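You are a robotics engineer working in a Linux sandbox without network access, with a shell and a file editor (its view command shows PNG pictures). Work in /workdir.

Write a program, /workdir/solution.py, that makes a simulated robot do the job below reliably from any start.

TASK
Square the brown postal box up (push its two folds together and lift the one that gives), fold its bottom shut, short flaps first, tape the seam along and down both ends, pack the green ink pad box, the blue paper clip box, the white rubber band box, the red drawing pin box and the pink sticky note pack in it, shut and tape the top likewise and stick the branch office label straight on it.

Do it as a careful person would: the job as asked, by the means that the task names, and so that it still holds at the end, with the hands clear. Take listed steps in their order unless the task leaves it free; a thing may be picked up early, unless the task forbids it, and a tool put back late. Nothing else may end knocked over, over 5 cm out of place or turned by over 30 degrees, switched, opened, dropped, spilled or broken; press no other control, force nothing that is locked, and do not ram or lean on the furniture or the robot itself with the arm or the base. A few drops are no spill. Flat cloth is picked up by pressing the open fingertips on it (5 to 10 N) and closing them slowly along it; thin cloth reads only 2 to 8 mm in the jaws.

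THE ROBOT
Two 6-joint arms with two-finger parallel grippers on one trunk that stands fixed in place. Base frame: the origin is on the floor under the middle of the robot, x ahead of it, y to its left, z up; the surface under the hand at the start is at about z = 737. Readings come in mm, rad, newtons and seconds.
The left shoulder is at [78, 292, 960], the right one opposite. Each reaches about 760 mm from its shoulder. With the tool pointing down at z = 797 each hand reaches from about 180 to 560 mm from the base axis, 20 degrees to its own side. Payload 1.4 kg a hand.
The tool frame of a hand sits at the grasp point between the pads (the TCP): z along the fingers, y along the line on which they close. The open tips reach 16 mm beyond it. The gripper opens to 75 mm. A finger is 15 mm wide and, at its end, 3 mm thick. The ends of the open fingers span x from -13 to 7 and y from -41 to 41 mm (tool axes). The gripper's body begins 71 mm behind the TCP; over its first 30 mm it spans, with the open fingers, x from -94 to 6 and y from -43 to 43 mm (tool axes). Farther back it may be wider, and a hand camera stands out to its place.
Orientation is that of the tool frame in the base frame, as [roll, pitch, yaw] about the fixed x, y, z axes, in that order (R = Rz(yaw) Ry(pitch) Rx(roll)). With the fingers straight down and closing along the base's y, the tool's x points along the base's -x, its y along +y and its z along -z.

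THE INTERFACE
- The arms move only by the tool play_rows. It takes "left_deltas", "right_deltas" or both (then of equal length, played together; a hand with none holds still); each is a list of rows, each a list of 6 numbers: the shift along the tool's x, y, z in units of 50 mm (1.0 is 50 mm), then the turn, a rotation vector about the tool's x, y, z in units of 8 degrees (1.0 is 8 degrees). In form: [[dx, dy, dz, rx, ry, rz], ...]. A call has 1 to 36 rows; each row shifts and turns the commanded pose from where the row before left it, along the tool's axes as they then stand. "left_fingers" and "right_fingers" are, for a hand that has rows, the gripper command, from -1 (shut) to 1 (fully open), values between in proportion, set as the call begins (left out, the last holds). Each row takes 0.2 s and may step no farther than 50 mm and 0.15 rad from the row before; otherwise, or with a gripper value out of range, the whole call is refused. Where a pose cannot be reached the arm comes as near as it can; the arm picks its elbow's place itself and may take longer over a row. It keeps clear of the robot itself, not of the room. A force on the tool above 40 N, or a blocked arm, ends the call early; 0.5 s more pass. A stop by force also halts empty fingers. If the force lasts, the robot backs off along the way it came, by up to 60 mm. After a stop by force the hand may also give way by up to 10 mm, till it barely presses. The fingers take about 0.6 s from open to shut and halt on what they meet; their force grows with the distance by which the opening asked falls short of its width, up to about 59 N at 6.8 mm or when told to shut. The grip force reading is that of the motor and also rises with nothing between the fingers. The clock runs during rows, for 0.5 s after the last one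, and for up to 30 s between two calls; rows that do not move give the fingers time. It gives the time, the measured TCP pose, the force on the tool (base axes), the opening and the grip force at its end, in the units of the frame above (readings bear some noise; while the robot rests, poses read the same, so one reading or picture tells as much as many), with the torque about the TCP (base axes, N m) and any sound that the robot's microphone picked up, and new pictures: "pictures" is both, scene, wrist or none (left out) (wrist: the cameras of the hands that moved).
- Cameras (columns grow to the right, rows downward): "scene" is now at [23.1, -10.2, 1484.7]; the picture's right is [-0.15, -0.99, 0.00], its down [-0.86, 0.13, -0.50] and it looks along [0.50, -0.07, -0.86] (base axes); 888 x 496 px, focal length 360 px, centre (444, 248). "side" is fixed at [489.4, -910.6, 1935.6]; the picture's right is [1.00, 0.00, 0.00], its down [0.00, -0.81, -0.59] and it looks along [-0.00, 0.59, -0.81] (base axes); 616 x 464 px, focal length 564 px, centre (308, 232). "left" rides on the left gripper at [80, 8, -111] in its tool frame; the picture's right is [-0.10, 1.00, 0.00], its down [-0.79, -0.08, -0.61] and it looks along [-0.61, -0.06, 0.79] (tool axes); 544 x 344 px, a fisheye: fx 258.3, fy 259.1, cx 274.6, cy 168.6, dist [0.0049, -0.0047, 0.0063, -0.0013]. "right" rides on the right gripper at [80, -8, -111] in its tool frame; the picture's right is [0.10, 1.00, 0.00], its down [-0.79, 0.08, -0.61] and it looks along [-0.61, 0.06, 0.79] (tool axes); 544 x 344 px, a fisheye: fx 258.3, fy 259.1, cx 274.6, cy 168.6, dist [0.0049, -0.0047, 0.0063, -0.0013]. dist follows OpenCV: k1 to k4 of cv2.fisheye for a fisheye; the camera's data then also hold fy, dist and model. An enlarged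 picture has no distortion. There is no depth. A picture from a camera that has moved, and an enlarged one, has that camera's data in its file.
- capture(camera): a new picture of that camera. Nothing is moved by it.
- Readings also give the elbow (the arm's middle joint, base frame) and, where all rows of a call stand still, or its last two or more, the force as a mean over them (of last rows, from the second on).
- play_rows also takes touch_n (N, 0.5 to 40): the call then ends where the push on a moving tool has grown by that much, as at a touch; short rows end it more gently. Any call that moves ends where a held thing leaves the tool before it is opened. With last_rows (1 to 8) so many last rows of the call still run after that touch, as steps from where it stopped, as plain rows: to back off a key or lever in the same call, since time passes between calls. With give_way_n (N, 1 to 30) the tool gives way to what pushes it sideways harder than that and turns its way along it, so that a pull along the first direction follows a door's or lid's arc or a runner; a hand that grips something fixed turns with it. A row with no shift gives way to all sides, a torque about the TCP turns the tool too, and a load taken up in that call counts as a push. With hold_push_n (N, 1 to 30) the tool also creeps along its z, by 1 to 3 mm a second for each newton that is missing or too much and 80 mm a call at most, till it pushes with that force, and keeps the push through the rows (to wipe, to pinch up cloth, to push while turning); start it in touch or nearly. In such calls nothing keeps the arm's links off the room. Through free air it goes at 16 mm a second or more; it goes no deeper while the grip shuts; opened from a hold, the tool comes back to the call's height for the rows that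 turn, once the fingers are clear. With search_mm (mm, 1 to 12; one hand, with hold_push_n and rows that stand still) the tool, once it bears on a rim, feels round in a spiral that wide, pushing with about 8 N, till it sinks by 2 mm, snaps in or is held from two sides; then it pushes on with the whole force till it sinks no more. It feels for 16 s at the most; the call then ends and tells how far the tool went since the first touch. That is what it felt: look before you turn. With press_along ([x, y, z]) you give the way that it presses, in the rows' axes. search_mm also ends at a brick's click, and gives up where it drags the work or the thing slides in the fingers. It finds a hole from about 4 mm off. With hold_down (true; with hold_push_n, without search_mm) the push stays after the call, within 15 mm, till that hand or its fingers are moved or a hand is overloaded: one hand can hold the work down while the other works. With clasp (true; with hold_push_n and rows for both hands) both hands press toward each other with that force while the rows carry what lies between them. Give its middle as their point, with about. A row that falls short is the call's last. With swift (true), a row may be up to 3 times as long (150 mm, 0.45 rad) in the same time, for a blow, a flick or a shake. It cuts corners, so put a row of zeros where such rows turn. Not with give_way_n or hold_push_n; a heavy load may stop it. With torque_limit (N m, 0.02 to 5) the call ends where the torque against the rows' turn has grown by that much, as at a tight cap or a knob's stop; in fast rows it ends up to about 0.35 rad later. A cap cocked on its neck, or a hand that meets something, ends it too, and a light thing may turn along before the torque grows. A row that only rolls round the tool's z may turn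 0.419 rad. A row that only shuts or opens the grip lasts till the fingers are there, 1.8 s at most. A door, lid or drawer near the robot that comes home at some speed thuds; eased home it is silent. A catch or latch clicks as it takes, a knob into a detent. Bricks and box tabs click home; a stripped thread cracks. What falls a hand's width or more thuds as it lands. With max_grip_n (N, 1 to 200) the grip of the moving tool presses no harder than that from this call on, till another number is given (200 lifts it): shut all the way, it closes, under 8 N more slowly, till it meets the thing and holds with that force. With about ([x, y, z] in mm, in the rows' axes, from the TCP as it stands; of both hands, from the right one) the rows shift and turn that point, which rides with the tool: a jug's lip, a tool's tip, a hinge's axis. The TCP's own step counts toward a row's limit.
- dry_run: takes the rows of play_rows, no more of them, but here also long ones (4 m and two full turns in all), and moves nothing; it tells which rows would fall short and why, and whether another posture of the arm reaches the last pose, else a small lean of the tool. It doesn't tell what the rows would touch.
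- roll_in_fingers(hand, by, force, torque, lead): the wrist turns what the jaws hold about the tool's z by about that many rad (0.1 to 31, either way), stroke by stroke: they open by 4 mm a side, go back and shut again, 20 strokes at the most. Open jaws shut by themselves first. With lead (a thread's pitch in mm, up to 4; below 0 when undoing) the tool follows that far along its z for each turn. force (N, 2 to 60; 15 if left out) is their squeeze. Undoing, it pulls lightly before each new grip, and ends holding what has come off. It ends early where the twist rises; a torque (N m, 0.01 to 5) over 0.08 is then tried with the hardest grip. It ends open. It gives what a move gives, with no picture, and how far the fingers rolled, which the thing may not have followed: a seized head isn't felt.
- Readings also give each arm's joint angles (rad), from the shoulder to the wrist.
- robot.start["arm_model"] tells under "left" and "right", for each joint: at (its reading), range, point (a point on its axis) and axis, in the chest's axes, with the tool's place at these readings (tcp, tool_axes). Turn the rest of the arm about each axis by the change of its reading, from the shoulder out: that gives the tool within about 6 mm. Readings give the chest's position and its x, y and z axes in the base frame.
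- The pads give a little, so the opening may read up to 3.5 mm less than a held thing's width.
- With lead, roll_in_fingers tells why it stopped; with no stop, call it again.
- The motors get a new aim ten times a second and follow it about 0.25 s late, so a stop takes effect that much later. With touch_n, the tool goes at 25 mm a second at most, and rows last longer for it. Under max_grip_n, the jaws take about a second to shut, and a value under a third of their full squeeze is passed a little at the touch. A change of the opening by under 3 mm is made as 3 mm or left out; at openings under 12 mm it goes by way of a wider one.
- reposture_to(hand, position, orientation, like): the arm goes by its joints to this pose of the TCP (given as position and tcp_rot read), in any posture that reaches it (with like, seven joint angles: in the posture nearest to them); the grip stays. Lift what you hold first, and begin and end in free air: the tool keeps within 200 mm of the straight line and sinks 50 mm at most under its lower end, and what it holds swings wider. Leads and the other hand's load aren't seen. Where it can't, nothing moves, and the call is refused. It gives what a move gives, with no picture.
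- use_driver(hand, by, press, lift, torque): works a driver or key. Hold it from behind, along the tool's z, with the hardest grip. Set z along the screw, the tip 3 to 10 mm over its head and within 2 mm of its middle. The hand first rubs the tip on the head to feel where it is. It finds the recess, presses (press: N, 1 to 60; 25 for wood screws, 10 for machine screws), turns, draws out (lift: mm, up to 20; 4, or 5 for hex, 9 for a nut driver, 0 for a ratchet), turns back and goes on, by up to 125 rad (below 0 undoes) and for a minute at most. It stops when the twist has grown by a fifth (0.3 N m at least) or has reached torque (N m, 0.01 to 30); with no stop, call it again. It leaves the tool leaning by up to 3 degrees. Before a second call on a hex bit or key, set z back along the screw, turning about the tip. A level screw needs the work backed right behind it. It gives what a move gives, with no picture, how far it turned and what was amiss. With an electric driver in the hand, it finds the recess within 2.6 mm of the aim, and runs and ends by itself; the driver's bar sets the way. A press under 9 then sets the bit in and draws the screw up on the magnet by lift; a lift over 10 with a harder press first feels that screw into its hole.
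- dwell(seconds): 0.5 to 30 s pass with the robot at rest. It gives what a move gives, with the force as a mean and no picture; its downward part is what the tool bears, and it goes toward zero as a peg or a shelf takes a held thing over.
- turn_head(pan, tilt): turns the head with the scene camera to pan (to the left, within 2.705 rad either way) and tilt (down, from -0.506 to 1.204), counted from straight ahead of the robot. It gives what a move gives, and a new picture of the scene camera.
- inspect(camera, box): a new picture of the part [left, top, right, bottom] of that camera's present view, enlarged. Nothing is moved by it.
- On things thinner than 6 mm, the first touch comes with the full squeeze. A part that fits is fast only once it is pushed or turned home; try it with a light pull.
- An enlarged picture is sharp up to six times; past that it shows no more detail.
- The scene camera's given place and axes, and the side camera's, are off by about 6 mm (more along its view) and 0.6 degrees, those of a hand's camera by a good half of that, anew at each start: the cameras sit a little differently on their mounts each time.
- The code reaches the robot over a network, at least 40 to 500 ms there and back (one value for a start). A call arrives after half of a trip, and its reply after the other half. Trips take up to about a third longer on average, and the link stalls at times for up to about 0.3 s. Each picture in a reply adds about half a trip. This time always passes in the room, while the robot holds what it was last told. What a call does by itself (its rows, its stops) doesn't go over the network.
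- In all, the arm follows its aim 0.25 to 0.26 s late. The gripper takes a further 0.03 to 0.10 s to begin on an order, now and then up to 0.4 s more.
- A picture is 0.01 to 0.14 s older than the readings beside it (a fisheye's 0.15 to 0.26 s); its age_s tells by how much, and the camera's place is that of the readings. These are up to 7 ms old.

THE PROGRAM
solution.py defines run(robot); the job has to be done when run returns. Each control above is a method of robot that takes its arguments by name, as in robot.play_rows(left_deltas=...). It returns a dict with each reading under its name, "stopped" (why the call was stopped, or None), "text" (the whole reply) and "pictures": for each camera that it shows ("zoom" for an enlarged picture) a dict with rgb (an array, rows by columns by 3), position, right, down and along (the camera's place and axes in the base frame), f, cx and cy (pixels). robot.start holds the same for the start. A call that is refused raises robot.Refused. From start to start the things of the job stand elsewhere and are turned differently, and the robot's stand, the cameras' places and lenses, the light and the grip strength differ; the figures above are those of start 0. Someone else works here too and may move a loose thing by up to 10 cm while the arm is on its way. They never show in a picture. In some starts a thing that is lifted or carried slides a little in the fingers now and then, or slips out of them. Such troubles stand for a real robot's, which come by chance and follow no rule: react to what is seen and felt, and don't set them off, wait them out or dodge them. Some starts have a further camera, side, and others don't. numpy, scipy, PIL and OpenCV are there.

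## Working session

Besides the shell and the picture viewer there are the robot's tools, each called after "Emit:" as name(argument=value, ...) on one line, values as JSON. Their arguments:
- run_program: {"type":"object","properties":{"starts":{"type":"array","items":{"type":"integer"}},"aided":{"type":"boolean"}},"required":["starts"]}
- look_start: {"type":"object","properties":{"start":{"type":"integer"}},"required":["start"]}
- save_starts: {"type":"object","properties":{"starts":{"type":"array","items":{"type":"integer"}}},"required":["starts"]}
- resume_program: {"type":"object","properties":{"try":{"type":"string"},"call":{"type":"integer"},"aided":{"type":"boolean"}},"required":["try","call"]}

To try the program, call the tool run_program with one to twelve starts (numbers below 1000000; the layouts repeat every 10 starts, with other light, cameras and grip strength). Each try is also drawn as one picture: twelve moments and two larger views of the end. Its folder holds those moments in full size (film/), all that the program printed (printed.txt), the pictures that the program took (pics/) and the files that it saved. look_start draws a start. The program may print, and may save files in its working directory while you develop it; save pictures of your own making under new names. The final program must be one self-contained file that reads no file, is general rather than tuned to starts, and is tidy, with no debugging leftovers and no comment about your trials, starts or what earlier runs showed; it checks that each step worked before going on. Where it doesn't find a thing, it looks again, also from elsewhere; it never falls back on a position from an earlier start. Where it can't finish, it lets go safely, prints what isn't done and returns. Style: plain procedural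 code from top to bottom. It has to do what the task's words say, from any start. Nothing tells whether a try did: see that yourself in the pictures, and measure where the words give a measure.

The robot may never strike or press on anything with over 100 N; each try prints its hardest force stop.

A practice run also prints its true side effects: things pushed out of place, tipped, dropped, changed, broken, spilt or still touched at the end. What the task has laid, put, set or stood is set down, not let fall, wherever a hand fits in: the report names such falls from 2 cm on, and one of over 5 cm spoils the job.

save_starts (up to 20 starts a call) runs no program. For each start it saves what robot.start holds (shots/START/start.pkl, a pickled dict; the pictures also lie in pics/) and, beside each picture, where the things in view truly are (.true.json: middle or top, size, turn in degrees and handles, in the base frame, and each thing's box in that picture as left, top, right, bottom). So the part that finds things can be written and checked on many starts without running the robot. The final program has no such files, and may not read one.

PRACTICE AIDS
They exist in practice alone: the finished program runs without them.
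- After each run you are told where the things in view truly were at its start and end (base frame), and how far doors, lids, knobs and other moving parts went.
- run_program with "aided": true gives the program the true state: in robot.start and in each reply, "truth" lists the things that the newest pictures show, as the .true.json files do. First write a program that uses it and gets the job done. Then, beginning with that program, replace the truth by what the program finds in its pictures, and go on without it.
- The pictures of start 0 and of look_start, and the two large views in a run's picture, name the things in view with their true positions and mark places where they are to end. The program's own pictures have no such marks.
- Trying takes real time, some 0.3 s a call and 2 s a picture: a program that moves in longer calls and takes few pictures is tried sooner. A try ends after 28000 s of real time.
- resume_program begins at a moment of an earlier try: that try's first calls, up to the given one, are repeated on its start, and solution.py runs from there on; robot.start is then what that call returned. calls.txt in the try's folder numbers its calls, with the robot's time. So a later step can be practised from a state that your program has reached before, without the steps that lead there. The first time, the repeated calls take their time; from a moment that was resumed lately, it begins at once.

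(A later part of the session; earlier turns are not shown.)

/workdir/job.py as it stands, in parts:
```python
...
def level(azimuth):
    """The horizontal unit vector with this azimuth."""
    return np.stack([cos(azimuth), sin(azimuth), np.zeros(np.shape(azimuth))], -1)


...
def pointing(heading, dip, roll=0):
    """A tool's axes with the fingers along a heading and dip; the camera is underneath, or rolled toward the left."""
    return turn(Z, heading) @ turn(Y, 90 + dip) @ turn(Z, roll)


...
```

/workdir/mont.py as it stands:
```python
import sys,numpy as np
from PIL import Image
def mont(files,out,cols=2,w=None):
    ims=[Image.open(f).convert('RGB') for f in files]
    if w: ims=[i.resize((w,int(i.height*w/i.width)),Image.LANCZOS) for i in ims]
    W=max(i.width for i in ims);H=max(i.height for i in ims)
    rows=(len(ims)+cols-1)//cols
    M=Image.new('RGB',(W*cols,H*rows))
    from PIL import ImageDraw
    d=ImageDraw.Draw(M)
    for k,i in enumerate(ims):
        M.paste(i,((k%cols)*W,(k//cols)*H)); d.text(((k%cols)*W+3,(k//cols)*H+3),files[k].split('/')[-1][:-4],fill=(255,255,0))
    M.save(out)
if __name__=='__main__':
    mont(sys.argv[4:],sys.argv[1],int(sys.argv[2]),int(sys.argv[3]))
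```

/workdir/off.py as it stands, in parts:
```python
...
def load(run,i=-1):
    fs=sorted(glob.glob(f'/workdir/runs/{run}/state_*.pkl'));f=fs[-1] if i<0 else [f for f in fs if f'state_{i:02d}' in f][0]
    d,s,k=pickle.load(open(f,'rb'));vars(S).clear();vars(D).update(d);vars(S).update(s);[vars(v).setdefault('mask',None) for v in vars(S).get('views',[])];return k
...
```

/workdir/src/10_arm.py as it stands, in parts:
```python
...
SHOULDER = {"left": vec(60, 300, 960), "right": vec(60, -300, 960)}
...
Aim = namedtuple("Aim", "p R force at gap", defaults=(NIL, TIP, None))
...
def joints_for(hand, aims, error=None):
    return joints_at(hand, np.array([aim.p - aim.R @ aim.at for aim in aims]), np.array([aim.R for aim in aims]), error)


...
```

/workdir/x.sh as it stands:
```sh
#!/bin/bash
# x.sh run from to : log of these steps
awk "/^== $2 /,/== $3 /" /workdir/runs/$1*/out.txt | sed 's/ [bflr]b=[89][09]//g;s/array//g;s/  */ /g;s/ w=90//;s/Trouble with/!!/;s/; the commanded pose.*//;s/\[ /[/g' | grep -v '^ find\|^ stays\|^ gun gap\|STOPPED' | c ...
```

```bash
cd /workdir && cat src/64_fold.py; ./x.sh 110_start126 15 end 200 | head -24
```

```text
# ---------------------------------------------------------------- folding the flaps
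# Aims are in the box's frame, from the middle of its walls. A flap's angle is 0 when it stands and 90 when it is shut.

NEAR_HINGE = vec(-76.7, 0, 45.5)
OTHER = {"left": "right", "right": "left"}


def forking(hand, lean, short, gap=75, roll=15, depth=30):
    """Jaws astride the far flap and rolled with it; the inner fingertip bears on the short flap, depth from the far wall."""
    inward = SIDE[hand] * Y
    outside = sin(short) * Z - cos(short) * inward
    point = vec(76.7 - depth, 0, 41.5) - 111.7 * inward + np.interp(short, (20, 97, 100), (60, 41, 38)) * (cos(short) * Z + sin(short) * inward)
    tool = axes(cos(lean) * (sin(roll) * X - cos(roll) * Z) + sin(lean) * inward, -inward)
    return Aim(point + 5 * outside, tool, -outside * np.interp(short, (-5, 15, 97, 100), (0, 5, 7.5, 9)), vec(0, SIDE[hand] * (gap / 2 + 2), 16), gap)


def pinching(hand, lean, roll, radius, along, gap, press=0):
    """Jaws round the far flap from its end."""
    inward, down = SIDE[hand] * Y, sin(roll) * X - cos(roll) * Z
    return Aim(vec(76.7, 0, 45.5) - along * inward - radius * down, axes(cos(lean) * down + sin(lean) * inward, down), -press * Z, TIP, gap)


def closing(hand, angle, heading, dip, along=48):
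    """Shut fingertips on the near flap, along from its middle toward the other hand, from which the gripper's body turns away.

    They stand nearly square on the flap, so that they grip it and steady the box.
    """
    inward, outward, share = cos(angle) * X - sin(angle) * Z, sin(angle) * X + cos(angle) * Z, max(angle - 20, 0) / 70
    tool = pointing(SIDE[hand] * heading, dip + 44 * share, SIDE[hand] * (heading + 30) * share)
    return Aim(NEAR_HINGE + along * SIDE[hand] * Y + 60 * outward - 6 * inward, tool, 7 * inward, TIP, 0)


def leaving(aim):
    """The way off a flap that springs back."""
    return [shifted(aim, NIL), shifted(aim, -75 * aim.R[:, 2])]


def plan_on(box, hand, paths, touching=("box",)):
    """The easiest of one hand's paths, given from the middle of the box's walls."""
    return easiest(rate(paths_on(box.place + vec(0, 0, middle(box), 0), {hand: aims}), touching) for aims in paths)


def plan_creasing(box, pusher="right"):
    def path(hand, lean):
        if hand == pusher:
            aims = [forking(hand, lean, short, 38, 0, 137) for short in (-35, -5, 15, 35, 55, 75, 97)]
            back = [shifted(aim, 12 * Z) for aim in aims[4::-2]]
            return aims[:2] + [pushing(aim, aim.force + 2.5 * SIDE[hand] * Y) for aim in aims[2:]] + back
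        grip = shifted(pinching(hand, lean - 4, 0, 48, 40, 44), -153 * X)
        return [shifted(grip, 55 * Z), grip] + [opened(grip, 0)] * 8
    squared = moved(box, np.r_[spot_on(box.place, 75 * (X - level(90 - box.angles[0]) * (1, -1, 0))), box.place[3]])
    return both(lambda hand: plan_on(squared, hand, (path(hand, lean) for lean in (64, 58, 53))))


def plan_short_flaps(box):
    """Rolled any farther or leaning less, the grippers' bodies would be in the near flap's way."""
    def path(hand, lean, roll):
        aims = [shifted(forking(hand, lean, short), 8 * Z) for short in (-26, 15)] + [forking(hand, lean, short) for short in (55, 75, 90)]
        return aims + [forking(hand, lean, *stage) for stage in ((92, 50, 15, 28), (97, 25, 22, 18), (100, 17, roll, 13))]
    return both(lambda hand: plan_on(box, hand, (path(hand, *style) for style in ((69, 36), (64, 33), (58, 31), (53, 30)))))


def keeper(box):
    """The hand at the end whose short flap touches the near wall, as one does unless the box is quite square."""
    return "right" if box.angles[0] > 90.5 else "left"


def plan_near_flap(box):
    """The way of the hand that pushes the near flap; the choice gives its aim for any angle of this flap."""
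    hand = OTHER[keeper(box)]

    def plan(heading, dip):
        def aim_at(angle):
            return aim_on(box.place + vec(0, 0, middle(box), 0), closing(hand, angle, heading, dip))
        return rate({hand: [shifted(aim_at(-30), NIL), *map(aim_at, (0, 30, 50, 70, 90))]}, ("box",), aim_at)
    return easiest(itertools.starmap(plan, by_preference((15, 30, 0, 45), (30, 22, 38))))


def plan_far_flap(box):
    """One hand pinches the far flap from its end. When the other holds the near flap shut, it rolls the far one down."""
    _, near, far = box.angles[:3]

    def rolling(hand, lean, most):
        stages = ((far, 145, 36), (far, 89, 36), *[(far, 89, 0)] * 3, (42, 89, 0, 1), (63, 89, 0, 4), (84, 89, (84 - most) // 2, 9),
                  (60, 89, 26), (46, 95, 26), (42, 145, 26))
        return [pinching(hand, lean, roll, 50, *rest)._replace(R=pinching(hand, lean, min(roll, most), 50, *rest).R) for roll, *rest in stages]

    def holding(hand, *style):
        aims = [closing(hand, angle, *style, -10) for angle in (near - 28, near - 12, near, 70, 90)]
        return [shifted(aim, NIL) for aim in aims[:3]] + aims[3:4] + [pushing(aims[4], -11 * Z)] * 7 + leaving(aims[4])

    def plan(hand):
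        ways = {hand: (rolling(hand, *style) for style in by_preference((78, 70, 63), (84, 66))),
                OTHER[hand]: (holding(OTHER[hand], *style) for style in by_preference((30, 15, 45, 0), (22, 30, 12)))}
        return both(lambda either: plan_on(box, either, ways[either]))._replace(choice=hand)
    return easiest(map(plan, HANDS))


FOLDING = (plan_short_flaps, plan_creasing, lambda box: plan_creasing(box, "left"), plan_near_flap, plan_far_flap)


def resisting(aim, pushes, share=1.0):
    """An aim held against a share of the level part of the other hand's pushes."""
    return [pushing(aim, aim.force - share * push.force * (X + Y)) for push in pushes]


def astray(*hands):
    """How far the hands are from their aims at the most."""
    return max(norm(feel(hand).p - S.arm[hand].aim.p) for hand in hands)


def crease_short_flap(pusher, holder):
    """Fold one short flap while the other hand holds the near long flap; the two fingertips also press the box square."""
    leeway = vec(15, 8, 8, 50, 50)
    bring_box(azimuth(S.home), *FOLDING, enough=5 if pusher == "right" else -1)
    paths = approach(lambda: plan_creasing(S.box, pusher), leeway)
    move({holder: paths[holder][1:2]}, mm=14)
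    fingers(holder, 0, rows=5, max_grip_n=35)
    way_back = paths[pusher][7:]
    for push in (paths[pusher][1:3], paths[pusher][3:4], paths[pusher][4:5], paths[pusher][5:7]):
        if astray(pusher) > 22 or not 1 < gap(holder) < 9:
            way_back = way_back[-1:]
            break
        move({pusher: push, holder: resisting(paths[holder][2], push)}, mm=7, rest=2)
    trace("push")  # DEV
    move({pusher: way_back}, mm=14)
    fingers(holder, 44)
    move({holder: paths[holder][:1]})
    note_box(angles=vec(88, 0, 0, 45, 45 * (pusher == "left")))
    look_at_box(leeway)
    if S.box.angles[3 + (pusher == "left")] < 28:
        raise Failed("the short flap did not fold")


def draw_back(hand):
    aim = S.arm[hand].aim
    move({hand: [shifted(aim, rise * Z - back * aim.R[:, 2]) for back, rise in ((5, 0), (58, 0), (68, 22))]}, mm=18, rest=0)


def shut_near_flap():
    """One hand leaves the far flap and pushes the near one down, never aiming far ahead of it."""
    _, paths, aim_at = feasible(plan_near_flap(S.box))
    holder, pusher = keeper(S.box), OTHER[keeper(S.box)]
    hold, held = S.arm[holder].aim, feel(holder).p
    draw_back(pusher)
    hinge, angle, vigour = spot_on(S.box.place, NEAR_HINGE + middle(S.box) * Z), 0, 1
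    travel(starts(paths), rest=0)
    move({pusher: [shifted(aim_at(angle), NIL)]}, mm=10, rest=0)
    for _ in range(10):
        goal = min(angle + 26, 90)
        aim = pushing(aim_at(goal), vigour * aim_at((angle + goal) / 2).force)
        move({pusher: [aim], holder: resisting(hold, [aim])}, mm=7, rest=2)
        x, _, z = (feel(pusher).p - (feel(holder).p - held) * (X + Y) - hinge) @ turn(Z, S.box.place[3])
        angle = atan2(x, z) + 4
        print("   goal %.0f angle %.0f r %.0f vigour %.1f" % (goal, angle, np.hypot(x, z), vigour))  # DEV
        vigour = max(vigour + (goal - angle) / 50, 1)
        if not 25 < np.hypot(x, z) < 88 or vigour > 2.4:
            break
        if angle > 76:
            move({pusher: [pushing(aim_at(90), -11 * Z)], holder: [hold]}, mm=7)
            trace("near")  # DEV
            draw_back(holder)
            return move({pusher: leaving(aim_at(90))}, mm=10)
    raise Failed("the near flap did not go down")


def flatten_short_flaps():
    """Press the short flaps down past the rim and roll the far flap a little way over them."""
    paths = approach(lambda: plan_short_flaps(S.box))
    move(part(paths, 1, 5), mm=9, rest=2)
    trace("short")  # DEV
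    if astray(*HANDS) > 26:
        move({hand: aims[1::-1] for hand, aims in paths.items()})
        raise Failed("the short flaps did not go flat")
    note_box(angles=vec(S.box.angles[0], S.box.angles[1], 20, 90, 90))
    move(part(paths, 5, 8), mm=5, deg=5)
    trace("rolled")  # DEV


def check_flap(index, *expected):
    """See that a long flap stays folded by itself."""
    note_box(angles=vec(90, *expected))
    look_at_box(vec(5, 50, 50, 45, 45))
    if S.box.angles[index] < 32:
        raise Failed("the long flap did not stay down")


def fold_near_flap():
    """Shut the short flaps, then the near one. It would jam on the short flap that touches it, so that one is kept down."""
    look_at_box(vec(5, 50, 50, 45, 45))
    if S.box.angles[1] < 32:
        bring_box(azimuth(S.home), *FOLDING, enough=-1)
        flatten_short_flaps()
        shut_near_flap()
        check_flap(1, 45, 12, 70, 70)


def fold_far_flap():
    look_at_box(vec(5, 50, 50, 45, 45))
    bring_box(azimuth(S.home), plan_far_flap, enough=-1)
    paths = approach(lambda: plan_far_flap(S.box))
    roller = max(HANDS, key=lambda hand: paths[hand][0].gap)
    move(part(paths, 1, 2), mm=14)
    fingers(roller, 0, rows=5, max_grip_n=35)
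    if not 1 < gap(roller) < 9:
        raise Failed("the far flap is not between the fingers")
    pushes = paths[OTHER[roller]][2:5]
    move({OTHER[roller]: pushes, roller: resisting(paths[roller][2], pushes)}, mm=7, rest=2)
    trace("held")  # DEV
    move(part(paths, 5, 8), mm=5, deg=4, rest=2)
    trace("far")  # DEV
    move(part(paths, 8), mm=14)
    check_flap(2, 45, 42, 85, 85)
== 15 pack_next call 286 t 748.0
 gap 45.5
 down [-1. 0. 21.] [-5.7 1.3 1.9] [1.3 -1.2 -3.2]
303 in [3.9 1.2 2.1] yaw+0.2 ft=5 | l[-6 1 2]F[1 -1 -3] 
 box [372 -7 -7 90 2 6 0 -1] moved [0 0 0] q 0.26 307 true [3.4 1.7 2.1] yaw+0.1 ft=5
== 16 crease_top call 306 t 790.7
 goods gr[-32 -2 18] bl[23 -63 48] wh[30 6 20] re[32 -67 21] pi[-35 -71 23]
 box [373 -7 -7 90 2 6 0 -1] moved [1 0 0] q 0.24 309 true [2.7 1.9 2.1] yaw-0.0 ft=5
 span 7.8 span 3.8 span 2.3 span -45.0314 carried [-1.6 -62.5 2.1] yaw+9.0 ft=5 | l[14 -13 15]F[0 1 1] r[-26 21 8]F[-1 2 -1] 
 box [358 -69 2 90 2 6 0 -1] moved [-96 -25 8] q 0.21 317 true [3.7 0.9 2.2] yaw-0.1 ft=5
!! creasing the right top flap: the box did not come along.
317 in crease_top crease_short_flap bring_box carry
318 trouble [3.6 0.9 2.3] yaw-0.0 ft=5 | 
 goods gr[-32 -2 18] bl[23 -64 48] wh[30 5 20] re[33 -68 21] pi[-35 -71 23]
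 box [357 -70 2 90 2 6 0 -1] moved [0 0 0] q 0.25 322 true [4.1 1.1 2.2] yaw-0.0 ft=5
 box [356 -68 2 90 2 6 0 -1] moved [-1 1 0] q 0.21 324 true [4.9 -0.3 2.2] yaw+0.2 ft=5
 span 15.9 span 14.3 span 14.1 span 13.7329 carried [97.3 21.1 2.1] yaw-13.3 ft=5 | l[1 3 -5]F[-6 -4 2] r[-6 -6 -5]F[6 9 -1] 
 box [451 -45 -10 90 2 6 0 -1] moved [-3 0 -5] q 0.28 332 true [3.5 1.3 2.2] yaw+0.2 ft=5
 box [451 -45 -10 90 2 6 0 -1] moved [0 -1 0] q 0.27 334 true [3.1 1.8 2.3] yaw+0.3 ft=5
339 push [6.9 7.4 2.2] yaw+0.9 | l[2 3 -1]F[-1 -8 -1] r[-8 -26 -23]F[3 15 -4] 
 box [445 -54 -11 91 1 6 59 -1] moved [-5 -10 -1] q 0.26 344 true [3.4 1.6 2.2] yaw+0.1 ft=5
== 17 crease_short_flap call 343 t 881.3
 box [445 -54 -11 91 1 6 59 -1] moved [0 0 0] q 0.20 346 true [3.5 1.2 2.3] yaw+0.2 ft=5
351 push [7.3 -3.1 2.1] yaw-1.0 lt=2 | l[16 27 -22]F[-3 -14 -3] r[1 -5 -2]F[2 10 -2] 
```

```bash
cd /workdir && ./x.sh 110_start126 17 end 200 | grep -v goods | sed -n 3,16p; r=runs/110_start126; ls $r/*.png | tail -16 | tr '\n' ' '; python3 mont.py v/a.png 3 520 $r/339_push.png $r/351_push.png $(ls $r/*short.png | sed -n 2p); grep -h " push " runs/110_*/out.txt | sed 's/  */ /g' | cut -d']' -f2- | cut -c1-130 | awk 'NR%2==1' | head -20
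```

```text
351 push [7.3 -3.1 2.1] yaw-1.0 lt=2 | l[16 27 -22]F[-3 -14 -3] r[1 -5 -2]F[2 10 -2] 
 box [445 -47 -11 91 1 5 2 78] moved [-1 7 0] q 0.25 356 true [3.5 1. 2.2] yaw-0.0 ft=5
== 18 fold_near_flap call 355 t 909.4
 box [444 -46 -11 91 1 5 2 78] moved [0 1 -1] q 0.15 358 true [4.1 -0. 2.1] yaw+0.5 ft=5
360 short [3.7 0.8 2.1] yaw-0.1 ft=5 | l[29 40 -11]F[-1 -10 -8] r[18 -52 -10]F[3 13 -11] 
!! folding the near top flap: the short flaps did not go flat.
361 in fold_near_flap flatten_short_flaps
362 trouble [-25. 2. 2.1] yaw-1.0 ft=5 | 
 box [417 -41 -12 91 -1 6 1 46] moved [-27 6 -1] q 0.23 366 true [3.1 1.2 2.2] yaw+0.1 ft=5
 box [418 -42 -12 91 -1 6 1 46] moved [0 -1 0] q 0.22 368 true [2.5 2.4 2.2] yaw+0.4 ft=5
 span 10.8 span 10.8 span 10.1 span 9.7373 carried [37.8 8.9 2.1] yaw+7.5 | l[0 7 -4]F[4 -9 -2] r[-4 -3 -3]F[-3 7 1] 
 box [453 -41 -5 91 -1 6 1 46] moved [0 4 1] q 0.23 376 true [3.3 0.6 2.2] yaw+0.6 ft=5
 box [453 -39 -5 91 -1 6 1 46] moved [0 2 0] q 0.16 378 true [3.9 -1.5 2.2] yaw+0.2 ft=5
380 short [4. 0.4 2.1] yaw+0.4 ft=5 | l[28 43 -11]F[0 -11 -9] r[22 -48 -12]F[2 12 -8] 
runs/110_start126/360_short.png runs/110_start126/362_trouble.png runs/110_start126/373_carried.png runs/110_start126/380_short.png runs/110_start126/382_trouble.png runs/110_start126/390_short.png runs/110_start126/392_trouble.png runs/110_start126/400_short.png runs/110_start126/402_trouble.png runs/110_start126/410_short.png runs/110_start126/412_trouble.png runs/110_start126/423_carried.png runs/110_start126/433_carried.png runs/110_start126/440_short.png runs/110_start126/442_trouble.png runs/110_start126/film.png  yaw-2.1 w=87 rb=78 | l[-2 -2 -4]F[0 1 2] r[ 2 13 21]F[ 0 1 -12] 
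 yaw-0.8 w=88 rb=95 | l[ 0 -1 -4]F[0 0 2] r[4 3 7]F[-1 1 -9] 
 yaw+0.3 w=92 bb=90 rb=89 rt=77 | l[ 0 -5 -5]F[-3 4 4] r[ 5 11 20]F[ 0 1 -10] 
 yaw-1.4 w=87 rb=95 | l[ 1 0 -3]F[ 0 -1 1] r[3 3 6]F[ 0 2 -8] 
 yaw-0.6 w=89 bb=90 rb=89 rt=89 | l[-3 0 -3]F[0 0 1] r[ 6 5 11]F[ 0 2 -10] 
 yaw-0.6 w=88 rb=95 | l[-1 -1 -4]F[-1 0 1] r[2 1 4]F[ 0 2 -9] 
 yaw-0.5 w=89 bb=90 rb=89 rt=94 | l[-1 -1 -5]F[-1 0 2] r[2 2 5]F[ 0 1 -8] 
 yaw-0.4 w=87 rb=92 | l[ 0 0 -4]F[ 0 -1 0] r[5 2 8]F[ -1 3 -10] 
 yaw-1.6 w=87 rb=76 | l[-1 -2 -3]F[ 0 -1 1] r[ 1 12 21]F[ 1 1 -11] 
 yaw+0.9 w=90 bb=90 rb=89 | l[ 2 3 -1]F[-1 -8 -1] r[ -8 -26 -23]F[ 3 15 -4] 
 yaw-2.1 w=87 rb=106 | l[-2 -2 -3]F[0 0 1] r[ 4 2 -1]F[-1 1 -8] 
 yaw-0.4 w=89 bb=90 rb=89 rt=98 | l[-2 1 -1]F[ 0 -1 1] r[2 2 4]F[ 0 2 -9] 
 yaw-1.9 w=87 rb=78 | l[-1 -1 -1]F[ 0 -2 -1] r[ 4 11 21]F[ 0 2 -12] 
 yaw-0.6 w=89 bb=90 rb=89 rt=89 | l[-1 -2 12]F[ 1 -3 1] r[ 5 4 10]F[ 0 1 -8] 
 yaw-1.6 w=87 rb=107 | l[-2 -3 -4]F[0 1 1] r[ 2 2 -3]F[-1 1 -8] 
 yaw-0.1 w=87 bb=90 rb=89 rt=93 | l[-2 -1 0]F[ 0 -1 1] r[6 1 7]F[ 0 2 -9] 
```

View /workdir/v/a.png

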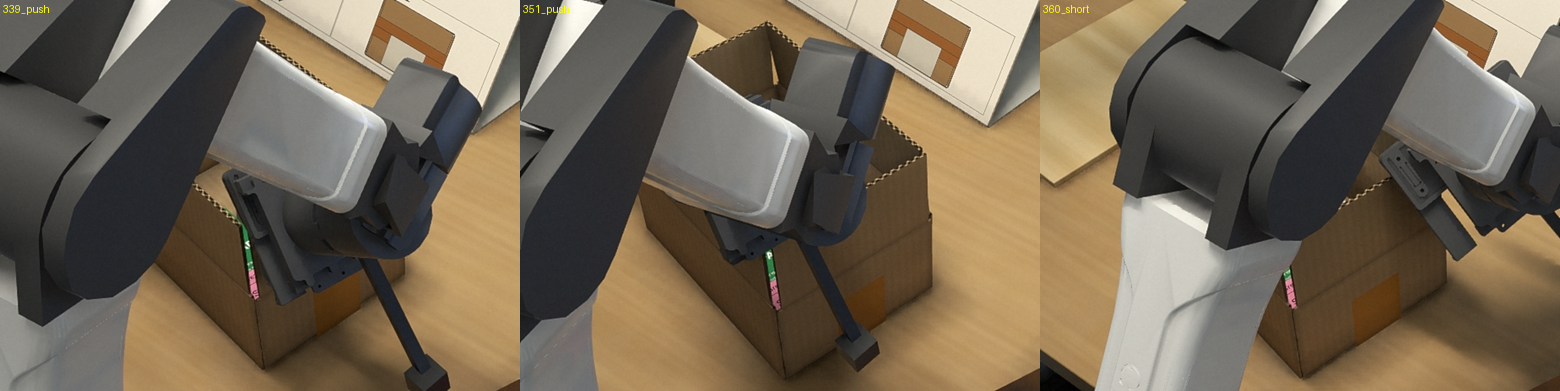

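```bash
cd /workdir && ./x.sh 110_start126 9 15 150 | grep -v "goods\| gap\|down" | head -24; for d in runs/109_* runs/110_*; do echo -n "${d: -3}: "; awk '/^== 15/,/^== 16/' $d/out.txt | grep true | tail -1 | sed 's/  */ /g;s/.*yaw//;s/ [bflr]b=[89][09]//g'; done | tr '\n' ';'; cat src/62_carry.py
```

```text
110: -1.0 w=87;111: -0.4 w=89;112: -0.6 w=88;113: +0.1 w=89;114: +0.0 w=89;115: +0.1 w=89;116: +0.2 w=89;117: -0.5 w=87;118: 119: +0.4 w=90;120: 121: +0.6 w=92;122: -0.6 w=89;123: -0.6 w=89;124: 125: 126: +0.1 w=90 ft=5;127: -0.7 w=89;128: -0.1 w=89;129: +0.0 w=87;# ---------------------------------------------------------------- turning and tipping the box between both hands

def middle(box):
    """The height of the walls' middle over the table."""
    return 78.5 if box.lying else 47.3 if box.lower_flaps else 121.5


def limp(box):
    """Whether the box is still a mere tube, which shears."""
    return not box.lower_flaps and box.angles[2] < 20


def moved(box, place, tip=0):
    """The box as it will be at another place, tipped away from the robot by 0, 90 or 180 degrees."""
    box = SimpleNamespace(**{**vars(box), "place": place})
    if tip and not box.lying:
        box.lower_flaps, box.angles = 90, 90 * WALLS
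    box.lying ^= tip == 90
    return box


def within_table(points):
    """How far points lie within what is known of the table."""
    return min(cv2.pointPolygonTest(S.table_top, (float(x), float(y)), True) for x, y, _ in points)


LATTICE = np.mgrid[-1:1:5j, -1:1:7j, -1:1:5j].reshape(3, -1).T


def box_room(box, poses):
    """The room that the box has at these poses of its middle, the last of them on the table."""
    low, high = extent(box)
    body = (low + high) / 2 + LATTICE * (high - low) / 2 - middle(box) * Z
    swept = np.array([centre + body @ R.T for centre, R in poses])
    return min(room_round(swept, ("box",), 5).min(), within_table(swept[-1, [0, 4, 30, 34, -35, -31, -5, -1]]) + 45)


def sweep(box, place, tip):
    """The box's poses on its way to a place, and the room that it has on this way."""
    end, poses = moved(box, place, tip), []
    for share in np.linspace(0, 1, 7):
        x, y, _, yaw = box.place + (place - box.place) * share
        height = middle(box) * cos(tip * share) + middle(end) * sin(tip * share)
        poses.append((vec(x, y, S.table + height), turn(Z, yaw) @ turn(Y, tip * share)))
    return poses, box_room(box, poses[1:]) + max(5, 8 - box_room(box, poses[:1]))


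def plan_raising(box, place):
    """One hand pinches the upper flap of the lying box and stands it on its far end, or leads the standing box by this flap."""
    poses, room = sweep(box, place, 90 * box.lying)
    poses = poses if box.lying else [(centre, R @ turn(Y, 90)) for centre, R in poses]

    def plan(hand, heading, dip, along):
        point = vec(-88, -SIDE[hand] * along - 150 * cos(box.angles[0]), 150 * sin(box.angles[0]) - 73)
        tool = pointing(SIDE[hand] * heading, 0, -90 * SIDE[hand])
        held = [Aim(centre + R @ point, R @ turn(Y, max(dip - 15 * i, 0)) @ tool, gap=0) for i, (centre, R) in enumerate(poses)]
        free = [[opened(shifted(held[end], -back * poses[end][1][:, 0]), 44) for back in (62, 0)] for end in (0, -1)]
        lifted = [shifted(aim, 8 * Z) for aim in held[1:]]
        return rate({hand: free[0] + held[:1] + lifted + [pushing(held[-1], -1.5 * Z)] + free[1][::-1]}, ("box",), hand)
    styles = by_preference((25, 40, 10, 52), (0, 10, 20), (0, 40), HANDS[::-1])
    plan = easiest(plan(style[-1], *style[:-1]) for style in styles if room > -4)
    return plan._replace(ease=min(plan.ease, room))


def wall_tools(hand, grips, swinging):
    """The ways in which a hand can set its shut fingertips on a wall.

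    They grip the card only if they stand nearly square to it, and let it swing only if they touch it with a corner.
    """
    inward, rolls = SIDE[hand] * Y, range(-30, 151, 15)
    slants = range(25, 76, 10) if not grips else (17,) if swinging else (8, 17)
    spins = vec(-35, -15, 15, 35, 145, 165, 195, 215) if grips and swinging else np.arange(0, 360, 30)
    tools = np.array([axes(cos(slant) * inward + sin(slant) * (cos(roll) * X - sin(roll) * Z), inward) for slant in slants for roll in rolls])
    tools = (tools[:, None] @ turn(Z, spins[:, None])).reshape(-1, 3, 3)
    balls, radii = (HAND_BALLS[:, :3] - TIP) @ tools.transpose(0, 2, 1), HAND_BALLS[:, 3]
    return tools[((balls @ inward + radii < 0) | (balls @ Z - radii > 85) & (not swinging)).all(1)]


def corner_tools(hand, spin):
    """The ways in which a hand can set its open fingers astride the corner of the upright box that lies spin off its y axis."""
    inward, leans = SIDE[hand] * Y, (-0.05, 0.15, 0.35, 0.6, 0.9, 1.3, 1.8)
    pointings = [unit(a * (inward + X) + b * (inward - X) - Z) for a in leans for b in leans]
    tools = np.array([axes(z, np.cross(across, z)) for z in pointings for across in (X, -X)])
    balls = np.vstack([HAND_BALLS] + [(FINGER_BALLS[3:] + vec(0, 22, 0, 0)) * vec(1, side, 1, 1) for side in (1, -1)])
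    centres = ((balls[:, :3] - TIP) @ tools.transpose(0, 2, 1) - 118 * inward + 75 * Z) @ turn(Z, spin).T
    return tools[(distance(Solid(NIL, np.eye(3), vec(78.5, 113.5, 160)), centres) - balls[:, 3]).min(1) > -6]


# Of two hands on opposite walls, one has to grip; the other merely pushes.
SLIDING_TOOLS, SWINGING_TOOLS = [[{hand: wall_tools(hand, hand == gripping, swinging) for hand in HANDS} for gripping in HANDS]
                                 for swinging in (False, True)]
CORNER_TOOLS = {spin: {hand: corner_tools(hand, spin) for hand in HANDS} for spin in (-33, 33)}


def plan_clasp(stations, room, tools, spin, width, force=7, opening=0):
    """Both hands squeeze the box between them, along its y axis turned by spin, and take the point midway through the stations."""
    stations = np.array(stations[:1] * 2 + stations + stations[-1:] * 2)
    turns, free = turn(Z, stations[:, 3:] + spin), np.pad(np.zeros(len(stations) - 4), 2, "linear_ramp", end_values=2)[:, None]
    plan = Plan(min(room, 12), {})
    for hand in sorted(HANDS, key=lambda hand: len(tools[hand])):
        inwards, R, best = turns @ (SIDE[hand] * Y), turns @ tools[hand][:, None], Plan(-np.inf, {})
        points = stations[:, :3] - inwards * (width / 2 + 1.5) - (free > 1) * (16 * inwards + (14 + opening) * R[..., 2])
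        corners = vec(0, 0, 15) + vec(8, 3, 0) * np.tanh(8 * SIDE[hand] * tools[hand][:, 1])
        margins = joints_at(hand, points - dot(R, corners[:, None, None]), R)[1].min(1)
        for i in np.argsort(-margins)[:40]:
            if min(margins[i], plan.ease) <= max(best.ease, -8):
                break
            aims = [Aim(*pose, corners[i], opening) for pose in zip(points[i], R[i], force * inwards * (free == 0))]
            best = easiest((best, rate({hand: aims}, ("box",))), np.inf)
        plan = Plan(min(plan.ease, best.ease), {**plan.paths, **best.paths})
        if plan.ease < -8:
            break
    return plan


def plan_dragging(box, place):
    """Shut fingertips press lightly on the flat or half open box and draw it along."""
    def plan(heading, dip, hand):
        touch = Aim(vec(0, 85 - 150 * cos(box.angles[0]), 7 + 150 * sin(box.angles[0])), pointing(SIDE[hand] * heading, dip), -4 * Z, TIP, 0)
        here, there = aim_on(box.place, touch), aim_on(place, touch)
        pulling = pushing(there, there.force + 2 * unit(there.p - here.p))
        return rate({hand: [over(here, 40), over(here, 0), here, pulling, over(there, 0), over(there, 40)]}, ("box", "table"))
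    plan = easiest(itertools.starmap(plan, by_preference((20, -20, 60), (80, 75), HANDS)))
    return plan._replace(ease=min(plan.ease, sweep(box, place, 0)[1]))


def plan_sliding(box, place):
    """The standing box is led by a flap while it is limp, between two walls once its bottom is folded, and best by two corners once that is taped."""
    if box.lying:
        return plan_dragging(box, place)
    if limp(box):
        return plan_raising(box, place)
    poses, room = sweep(box, place, 0)
    stations = [np.r_[centre + (28 if box.lower_flaps else 12) * Z, azimuth(R[:, 0])] for centre, R in poses]
    taped = box.lower_flaps or box.angles[1] == 90
    by_corners = easiest(plan_clasp(stations, room, tools, spin, 230, opening=44) for spin, tools in CORNER_TOOLS.items() if taped)
    if by_corners.ease >= min(room, 2):
        return by_corners
    stations[-1][3] += np.clip(place[3] - box.place[3], -2, 2)  # it lags as it is turned
    ways = ((0, 227, 10 if box.lower_flaps else 8), (-90, 157, 7))
    return easiest((by_corners, easiest(plan_clasp(stations, room, tools, *way) for way in ways for tools in SLIDING_TOOLS)))


def plan_overturning(box, place):
    """Lifted off its middle by shut fingertips, the box swings past its side. It is then rolled over its bottom edge."""
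    arc = [vec(-105, 0, 190)] + [vec(143 * sin(angle) - 78.5, 0, 143 * cos(angle)) for angle in (-8, 8, 22, 36, 50, 63)]
    stations = [np.r_[spot_on(box.place, vec(-50, 0, middle(box) - 22)), box.place[3]]] + [np.r_[spot_on(place, point), place[3]] for point in arc]
    room = sweep(box, place, 0)[1]
    return easiest(plan_clasp(stations, room, tools, 0, 227, 9) for tools in SWINGING_TOOLS)


MOVES = {0: plan_sliding, 90: plan_raising, 180: plan_overturning}


def best_place(near, sway, *eases, tries=500):
    """A place about as far as sway from near, at which the least of these measures of ease is high enough, or highest."""
    random, leaders, eases = S.random, [Plan(-np.inf, {}, near)] * 4, list(eases)
    for attempt in range(tries):
        refining = attempt > tries / 5 and attempt % 2
        centre = leaders[random.integers(4)].choice if refining else near
        place, least = centre + sway * random.normal(size=4) * random.choice((0.1, 0.3) if refining else (1, 1.8)) * min(1, attempt / 40), np.inf
        rival = next((i for i, leader in enumerate(leaders) if (abs(leader.choice - place) <= sway).all()), -1)
        for ease in eases:
            least = min(least, ease(place))
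            if least <= leaders[rival].ease:
                break
        else:
            leaders[rival] = Plan(least, {}, place)
            leaders.sort(key=lambda leader: -leader.ease)
        if leaders[0].ease >= 10 - 5 * attempt / tries:
            break
    return leaders[0]


def place_for(yaw, uses, tip=0):
    """A place about where the box lay flat, at which the plans in uses are easy; if tip is given, it is tipped there."""
    eases = [lambda place, use=use: use(moved(S.box, place, tip)).ease for use in (plan_standing, *uses)]
    eases += [lambda place: MOVES[tip](S.box, place).ease] * bool(tip)
    if S.box.lying and not tip:  # it can only be drawn along as it lies
        return feasible(best_place(S.box.place, vec(35, 25, 0, 0), *eases, tries=200))
    return feasible(best_place(np.r_[S.home[:3], yaw], vec(45, 55, 0, 15), *eases))


def plan_standing(box):
    return Plan(box_room(box, [(box.place[:3] + middle(box) * Z, turn(Z, box.place[3]))]), {})


def next_stage(goal):
    """The goal, or a place on the way to it, to which the box can be slid in one move."""
    here = S.box.place
    places = [here + (goal - here) * share for share in (1, 0.55, 0.35)]
    stage = easiest((Plan(plan_sliding(S.box, place).ease, {}, place) for place in places), enough=4)
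    if stage.ease < 2:
        legs = [lambda place: plan_sliding(S.box, place).ease, lambda place: plan_sliding(moved(S.box, place), goal).ease]
        stage = easiest((stage, best_place((here + goal) / 2, vec(30, 30, 0, 10 * (not S.box.lying)), *legs, tries=60)))
    return feasible(stage).choice


def bring_box(yaw, *uses, enough=5):
    """Slide the box, in stages if need be, to a place where the plans in uses are easy; yaw is about how it has to stand."""
    goal, overshoot, nudges = None, 0, 0
    for _ in range(7):
        ease = min(use(S.box).ease for use in uses)
        if ease < enough:
            goal = goal or place_for(yaw, uses)
        if ease >= enough or ease >= max(min(goal.ease - 3, 3) - 2 * nudges, -3):
            feasible(Plan(ease, {}))  # DEV
            return
        stage = next_stage(goal.choice - overshoot)
        nudge = norm(stage - S.box.place) < 25
        carry(stage)
        overshoot, nudges = np.clip(S.box.place - stage, -8, 8) * nudge, nudges + nudge
    raise Failed("the box did not get to where it can be worked on")


def carry(place, tip=0):
    """Take the box to a place, tipping it on the way, and see how it has come to stand."""
    paths = approach(lambda: MOVES[tip](S.box, place), 12 * WALLS * limp(S.box))
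    start, stances = S.box.place, [moved(S.box, place, angle) for angle in range(0, tip + 1, 90)]
    if len(paths) == 2:
        carry_clasped(paths)
    elif tip or not S.box.lying:
        carry_pinched(paths)
    else:
        move(part(paths, 1), mm=9)
    note_box(**vars(stances[-1]))
    look_at_box(12 * WALLS * limp(S.box), others=stances[:-1])
    if not tip and norm(S.box.place - place) > max(15, 0.7 * norm(start - place)):
        raise Failed("the box did not come along")


def carry_clasped(paths):
    width = norm(paths["left"][1].p - paths["right"][1].p) - 2
    for first, end, rest in ((1, 3, 1), (3, 4, 4), (4, 7, 0), (7, -2, 2)):
        move(part(paths, first, end), mm=9, deg=4, rest=rest)
        print("   span %.1f" % (span() - width), end="")  # DEV
        if not -16 < span() - width < 16 + paths["left"][0].gap / 3:
            break
    trace("carried")  # DEV
    holds = {hand: S.arm[hand].aim for hand in HANDS}
    move({hand: [shifted(aim, NIL), shifted(aim, -16 * unit(aim.force) - (14 + aim.gap) * aim.R[:, 2])] for hand, aim in holds.items()}, mm=12)


def carry_pinched(paths):
    hand, = paths
    move(part(paths, 1, 2), mm=15)
    fingers(hand, 0, rows=5, max_grip_n=25)
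    gripped = 1 < gap(hand) < 9
    if gripped:
        move(part(paths, 3, -2), mm=14, deg=5)
    trace("raised")  # DEV
    fingers(hand, 44)
    move({hand: [paths[hand][-1 if gripped else 0]]})
```

```bash
cd /workdir && awk '/^== 8/,/^== 15/' runs/110_start126/out.txt | sed 's/ [bflr]b=[89][09]//g;s/  */ /g' | grep -v "goods\| gap\|down\|find\|stays" | sed -n '8,26p' | cut -c1-150; cat src/60_square.py | grep -A22 "^def approach"; sed -n 60,119p src/55_things.py
```

```text
 span 6.5 span 3.9 span 3.6 span 3.0192 carried [ 8.9 -4.7 4.8] yaw-42.7 w=90 | l[-1 2 -4]F[-2 -6 2] r[0 1 3]F[ 4 8 -1] 
 box [459 -48 13 90 90 90 90 90] moved [ 6 -3 -1] q 0.23 195 true [ 3.9 -0.5 1.9] yaw+0.2 w=90
 box [460 -48 13 90 90 90 90 90] moved [1 0 0] q 0.21 197 true [ 3.3 -0.5 1.9] yaw+0.1 w=90 ft=6
 span 0.2 span -0.0 span -1.5 span -2.8202 carried [ -0.7 8.4 -70.7] yaw-0.2 w=90 ft=6 | l[ 5 -1 4]F[ 1 -8 0] r[-8 1 3]F[-1 10 -2] 
 box [455 -40 13 90 0 0 0 0] moved [ 3 2 -1] q 0.26 205 true [ 2.6 -1.2 2.2] yaw+0.5 w=90 ft=6
== 10 set_for_packing call 204 t 554.0
 ease 4
 ease 4
 box [456 -42 13 90 0 0 0 0] moved [ 0 -2 0] q 0.22 207 true [2.7 0.5 2.2] yaw+0.2 w=90 ft=6
 span 12.5 span 11.6 span 10.2 span 9.7212 carried [-66.9 53.3 2.2] yaw-21.0 w=90 | l[ 5 7 -5]F[ 2 -7 2] r[-3 -4 1]F[-1 10 -3] 
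 box [372 -4 -7 90 0 0 0 0] moved [0 4 1] q 0.26 215 true [3.4 1.3 2.2] yaw+0.4 w=90 ft=6
== 11 pack_next call 214 t 584.7
231 in [3.5 1.4 1.9] yaw+0.4 w=90 | l[0 2 2]F[ 0 -2 -4] 
 box [372 -4 -7 90 1 6 0 -1] moved [-1 -1 0] q 0.28 235 true [3.5 1.2 2.1] yaw+0.4 w=90 ft=6
== 12 pack_next call 234 t 629.4
246 in [3.7 1.1 1.9] yaw+0.3 w=90 ft=6 | l[-2 1 5]F[ 2 -2 -6] 
 box [375 -6 -7 90 2 7 1 -1] moved [ 3 -1 0] q 0.29 250 true [3.5 1.7 2.1] yaw+0.1 w=90 ft=6
== 13 pack_next call 249 t 669.3
264 in [2.4 0.6 1.9] yaw+0.8 w=90 | l[ 3 -7 7]F[ 0 1 -4] 
def approach(plan_for, leeway=RIGID):
    """Take the hands to where a plan for the box begins, following the box if it has been moved meanwhile."""
    expected = np.inf
    for _ in range(4):
        look_at_box(leeway)
        paths, confirmed = feasible(plan_for()).paths, norm(S.box.place - expected) < 6
        views, expected = look_from(starts(paths)), S.box.place
        stays = fit_box(views + [close_up("scene", S.solids["box"][0].centre, 240)], RIGID) and norm(S.box.place - expected) < 14
        if stays or confirmed:
            note_box(place=expected)
            return paths
    raise Failed("the postal box does not stay in its place")


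def fold_tool(hand, lean, tilt):
    """Fingers leaning away from the robot and tilted toward the box, so that one corner of their tips leads."""
    return turn(Y, -lean) @ turn(X, SIDE[hand] * tilt) @ pointing(0, 90, SIDE[hand] * 15)


def shearing(hand, lean, rest, angle, shift):
    """A hand's aim on its fold, in the lying box's frame, with the walls taken from their rest to this angle and the box shifted."""
    along, onward = sin(angle) * Z - cos(angle) * Y, cos(angle) * Z + sin(angle) * Y
    force = onward * np.interp(angle, (rest, rest + 18, 112, 135), (0, 4.2, 4.2, 8))
            inward = np.cross(Z, run)
            a, b = a - 2.5 * inward, b - 2.5 * inward
            quads.append((a - rim * Z, b - rim * Z, b + rim * Z, a + rim * Z))
            for up, angle in ((Z, upper_flap), (-Z, lower_flaps)):
                flap = 76 * (cos(angle) * up + sin(angle) * inward)
                hinge = a + rim * up + 2.5 * run, b + rim * up - 2.5 * run
                quads.append((*hinge, hinge[1] + flap, hinge[0] + flap))
        if taped:
            quads.append([corner + 0 * slant for corner in block(0, 0, 48, 226, 47.3, 47.3)[0]])
        quads = np.array(quads).transpose(2, 0, 1, 3)
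        return quads @ turn(Y, 90) + 78.5 * Z if lying else quads + (47.3 if lower_flaps else 121.5) * Z
    return faces


def spot_on(place, point):
    """A point of a thing's own frame in the base frame; a place is x, y, z and yaw."""
    return place[:3] + point @ turn(Z, place[3]).T


def aim_on(place, aim):
    """An aim of a thing's own frame in the base frame."""
    c, s = cos(place[3]), sin(place[3])
    R = np.array([(c, -s, 0), (s, c, 0), (0, 0, 1)])
    return Aim(place[:3] + R @ aim.p, R @ aim.R, R @ aim.force, aim.at, aim.gap)


def paths_on(place, paths):
    return {hand: [aim_on(place, aim) for aim in aims] for hand, aims in paths.items()}


def solids_of(blocks, place):
    return [Solid(spot_on(place, vec(x, y, (bottom + top) / 2)), turn(Z, place[3]), vec(length, width, top - bottom) / 2)
            for x, y, length, width, bottom, top in blocks]


def note(thing, place):
    S.place[thing.name], S.solids[thing.name] = place, solids_of(thing.blocks, place)


def extent(box):
    """The least and the greatest corner of the postal box, in its own frame."""
    corners = carton(box.lying, box.lower_flaps)(box.angles[None]).reshape(-1, 3)
    return corners.min(0), corners.max(0)


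def shut(box):
    """Whether the long upper flaps stay down, which they do only when taped."""
    return min(box.angles[1:3]) > 70


def box_solid(box):
    low, high = extent(box)
    return solids_of([(*(low + high)[:2] / 2, *(high - low)[:2], low[2], high[2])], box.place)[0]


def note_box(**changes):
    """Record the postal box's place, stance or angles, and the room that it now takes."""
    vars(S.box).update(changes)
    S.solids["box"] = [box_solid(S.box)]
```

```bash
cd /workdir && awk '/^== 8/,0' runs/110_start120/out.txt | sed 's/  */ /g' | head -16 | cut -c1-150; sed -n 154,163p runs/110_start120/calls.txt | tr '\n' ';'; ls runs/110_start120/film; for r in 102_start25 109_start116 110_start123 105_start101; do grep -A1 "Trouble.*held thing" runs/$r/out.txt | tail -1; done
```

```text
== 8 tape_seam call 133 t 353.6
 find tape [ 361.6 -335.8 742.9 -14.7] m 0.71 q 0.31
 stays [-0.9 0.4 1.9 0.1] q 0.38
 find branc [ 367.2 -496.6 743.8 15.7] m 0.77 q 0.48
 gun gap 21.8
 box [437 -45 65 89 52 39 88 87] moved [0 0 0] q 0.32 150 true [-6.3 2.5 1.3] yaw-0.3 w=89 bb=39 fb=52 lb=87 rb=87
 find tape [ 264.4 -261.3 740.6 109.5] m 0.63 q 0.29
 stays [ 2.3 -2.2 0.3 -0.4] q 0.28
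 find branc [ 367.2 -497.1 743.2 15.6] m 0.82 q 0.50
 gun gap 21.8
161 STOPPED stopped in row 30 (right hand): the held thing left the tool; the commanded pose is now the measured one
Trouble with taping the bottom: stopped in row 30 (right hand): the held thing left the tool; the commanded pose is now the measured one.
161 in tape_seam lay_strip travel play
162 trouble [-6.2 2.5 1.3] yaw-0.3 w=89 bb=39 fb=52 lb=87 rb=87 | 
 find tape [ 570. -306. 743.7 -49. ] m 0.39 q 0.13
 find tape [ 569.2 -306.2 743.1 -47.7] m 0.44 q 0.13
154 400.9 s inspect;155 403.5 s play_rows;156 404.6 s play_rows;157 405.6 s play_rows;158 406.7 s play_rows;159 408.1 s play_rows;160 410.1 s play_rows;161 417.1 s play_rows;162 417.3 s inspect;163 418.5 s play_rows;00_0s.png
01_21s.png
02_80s.png
03_96s.png
04_115s.png
05_148s.png
06_195s.png
07_233s.png
08_275s.png
09_327s.png
10_404s.png
11_471s.png
282   in pack_next move play
354   in pack_next put_in move play
315   in pack_next put_in move play
457   in tape_seam move play
```

```bash
cd /workdir && python3 mont.py v/a.png 1 900 runs/110_start120/film/11_471s.png; awk '/^== 8/,0' runs/110_start120/out.txt | grep find | tail -8
```

```text
   find branc [ 367.2 -497.1  743.2   15.6] m 0.82 q 0.50
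   find tape  [ 570.  -306.   743.7  -49. ] m 0.39 q 0.13
   find tape  [ 569.2 -306.2  743.1  -47.7] m 0.44 q 0.13
   find tape  [ 627.  -354.9  744.9  122.1] m 0.47 q 0.32
   find tape  [ 627.  -354.   740.2  121.7] m 0.54 q 0.24
   find tape  [ 627.4 -354.9  743.2  122. ] m 0.48 q 0.32
   find tape  [ 627.4 -355.3  744.2  121.7] m 0.50 q 0.33
   find tape  [ 627.4 -355.5  744.2  121.7] m 0.52 q 0.32
```

View /workdir/v/a.png

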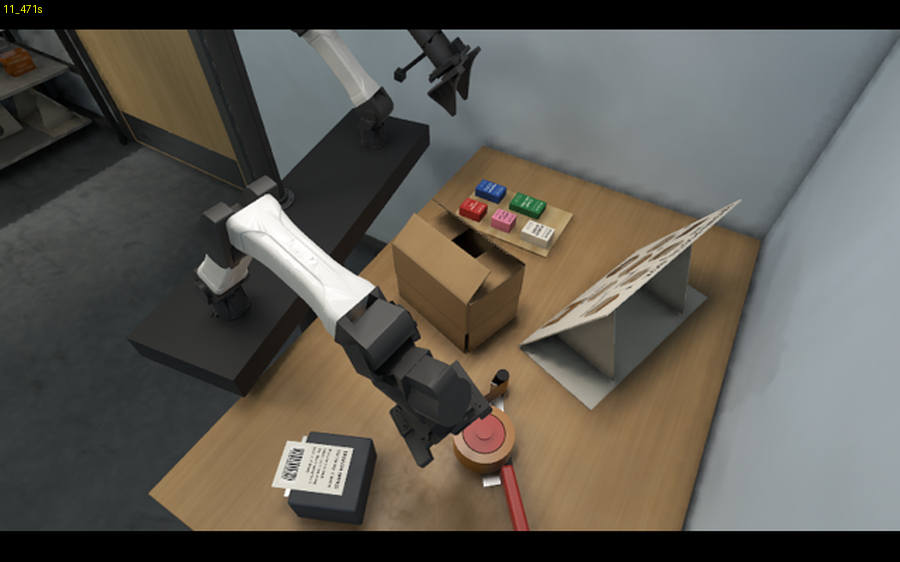

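```bash
cd /workdir && cat > t1.py <<'EOF'
from mock import *
from off import load
load('110_start120',8)
for z in (20,54):
  for dip in (90,75,65,55,45,35,25):
    r=np.arange(300,800,5)
    m=[joints_for('right',[Aim(np.r_[(SHOULDER['right']+x*level(-10))[:2],S.table+z],pointing(-10,dip))])[1][0] for x in r]
    print(z,dip,r[np.array(m)>2].max(),end=' | ')
  print()
EOF
python3 t1.py 2>&1 | tail -3; sed -n 1,112p src/10_arm.py | grep -v "^$" | sed -n 1,22p
```

```text
20 90 465 | 20 75 530 | 20 65 575 | 20 55 620 | 20 45 660 | 20 35 695 | 20 25 725 | 
54 90 460 | 54 75 525 | 54 65 570 | 54 55 615 | 54 45 660 | 54 35 695 | 54 25 725 | 
# ---------------------------------------------------------------- the arms
HANDS = ("left", "right")
SIDE = {"left": -1, "right": 1}
SHOULDER = {"left": vec(60, 300, 960), "right": vec(60, -300, 960)}
UPPER_ARM, FOREARM, WRIST_LINK, ELBOW_BEND = 264, 252.2, 74, 13.76
WRIST_TO_TCP = vec(44, 0, 166.3)
JOINT_MIN, JOINT_MAX = vec(-148, -88, 24, -88, 10, -118), vec(173, 118, 172, 88, 170, 118)
SOFTNESS = np.degrees(1 / vec(80, 80, 80, 10, 10, 10))  # lag of each motor, degrees per N m
FRICTION = vec(0.3, 1.0, 0.82, 0.5, 0.68, 0.54)  # lag of each motor while it moves
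FLEX = vec(0.04, 0.05, 0.03, 0.4, 0.7, 0.7)  # give between motor and link, degrees per N m
PLAY = vec(0.16, 0.08, 0.02, 0.09, 0.08, 0.09)  # by how much a link trails its motor
SLACK = vec(0, 0, 0, 0.12, 0.03, 0.03)  # by how much the least weight shifts a link
# The errors that differ from run to run, by rows: joint offsets, the camera's seat and the arm's foot (shift, turn).
NO_ERROR = np.zeros((3, 6))
USUAL_ERROR = np.array([[0] * 6, [0] * 6, [0, 0, 0, 0.15, -0.7, 0]])
ERROR_SPREAD = np.array([[0.6, 0.4, 0.7, 2.5, 2.5, 3.5], [3.5, 3.5, 3.5, 0.3, 0.3, 0.3], [5, 4, 3, 0.25, 0.3, 0.1]])
TIP = vec(0, 0, 16)
# The tool point `at` is to be at p, with the tool's axes R, and to push with `force`; the fingers go to `gap` on the way.
Aim = namedtuple("Aim", "p R force at gap", defaults=(NIL, TIP, None))
def shifted(aim, by):
    """The aim moved by a vector, without its push."""
    return aim._replace(p=aim.p + by, force=NIL)
```

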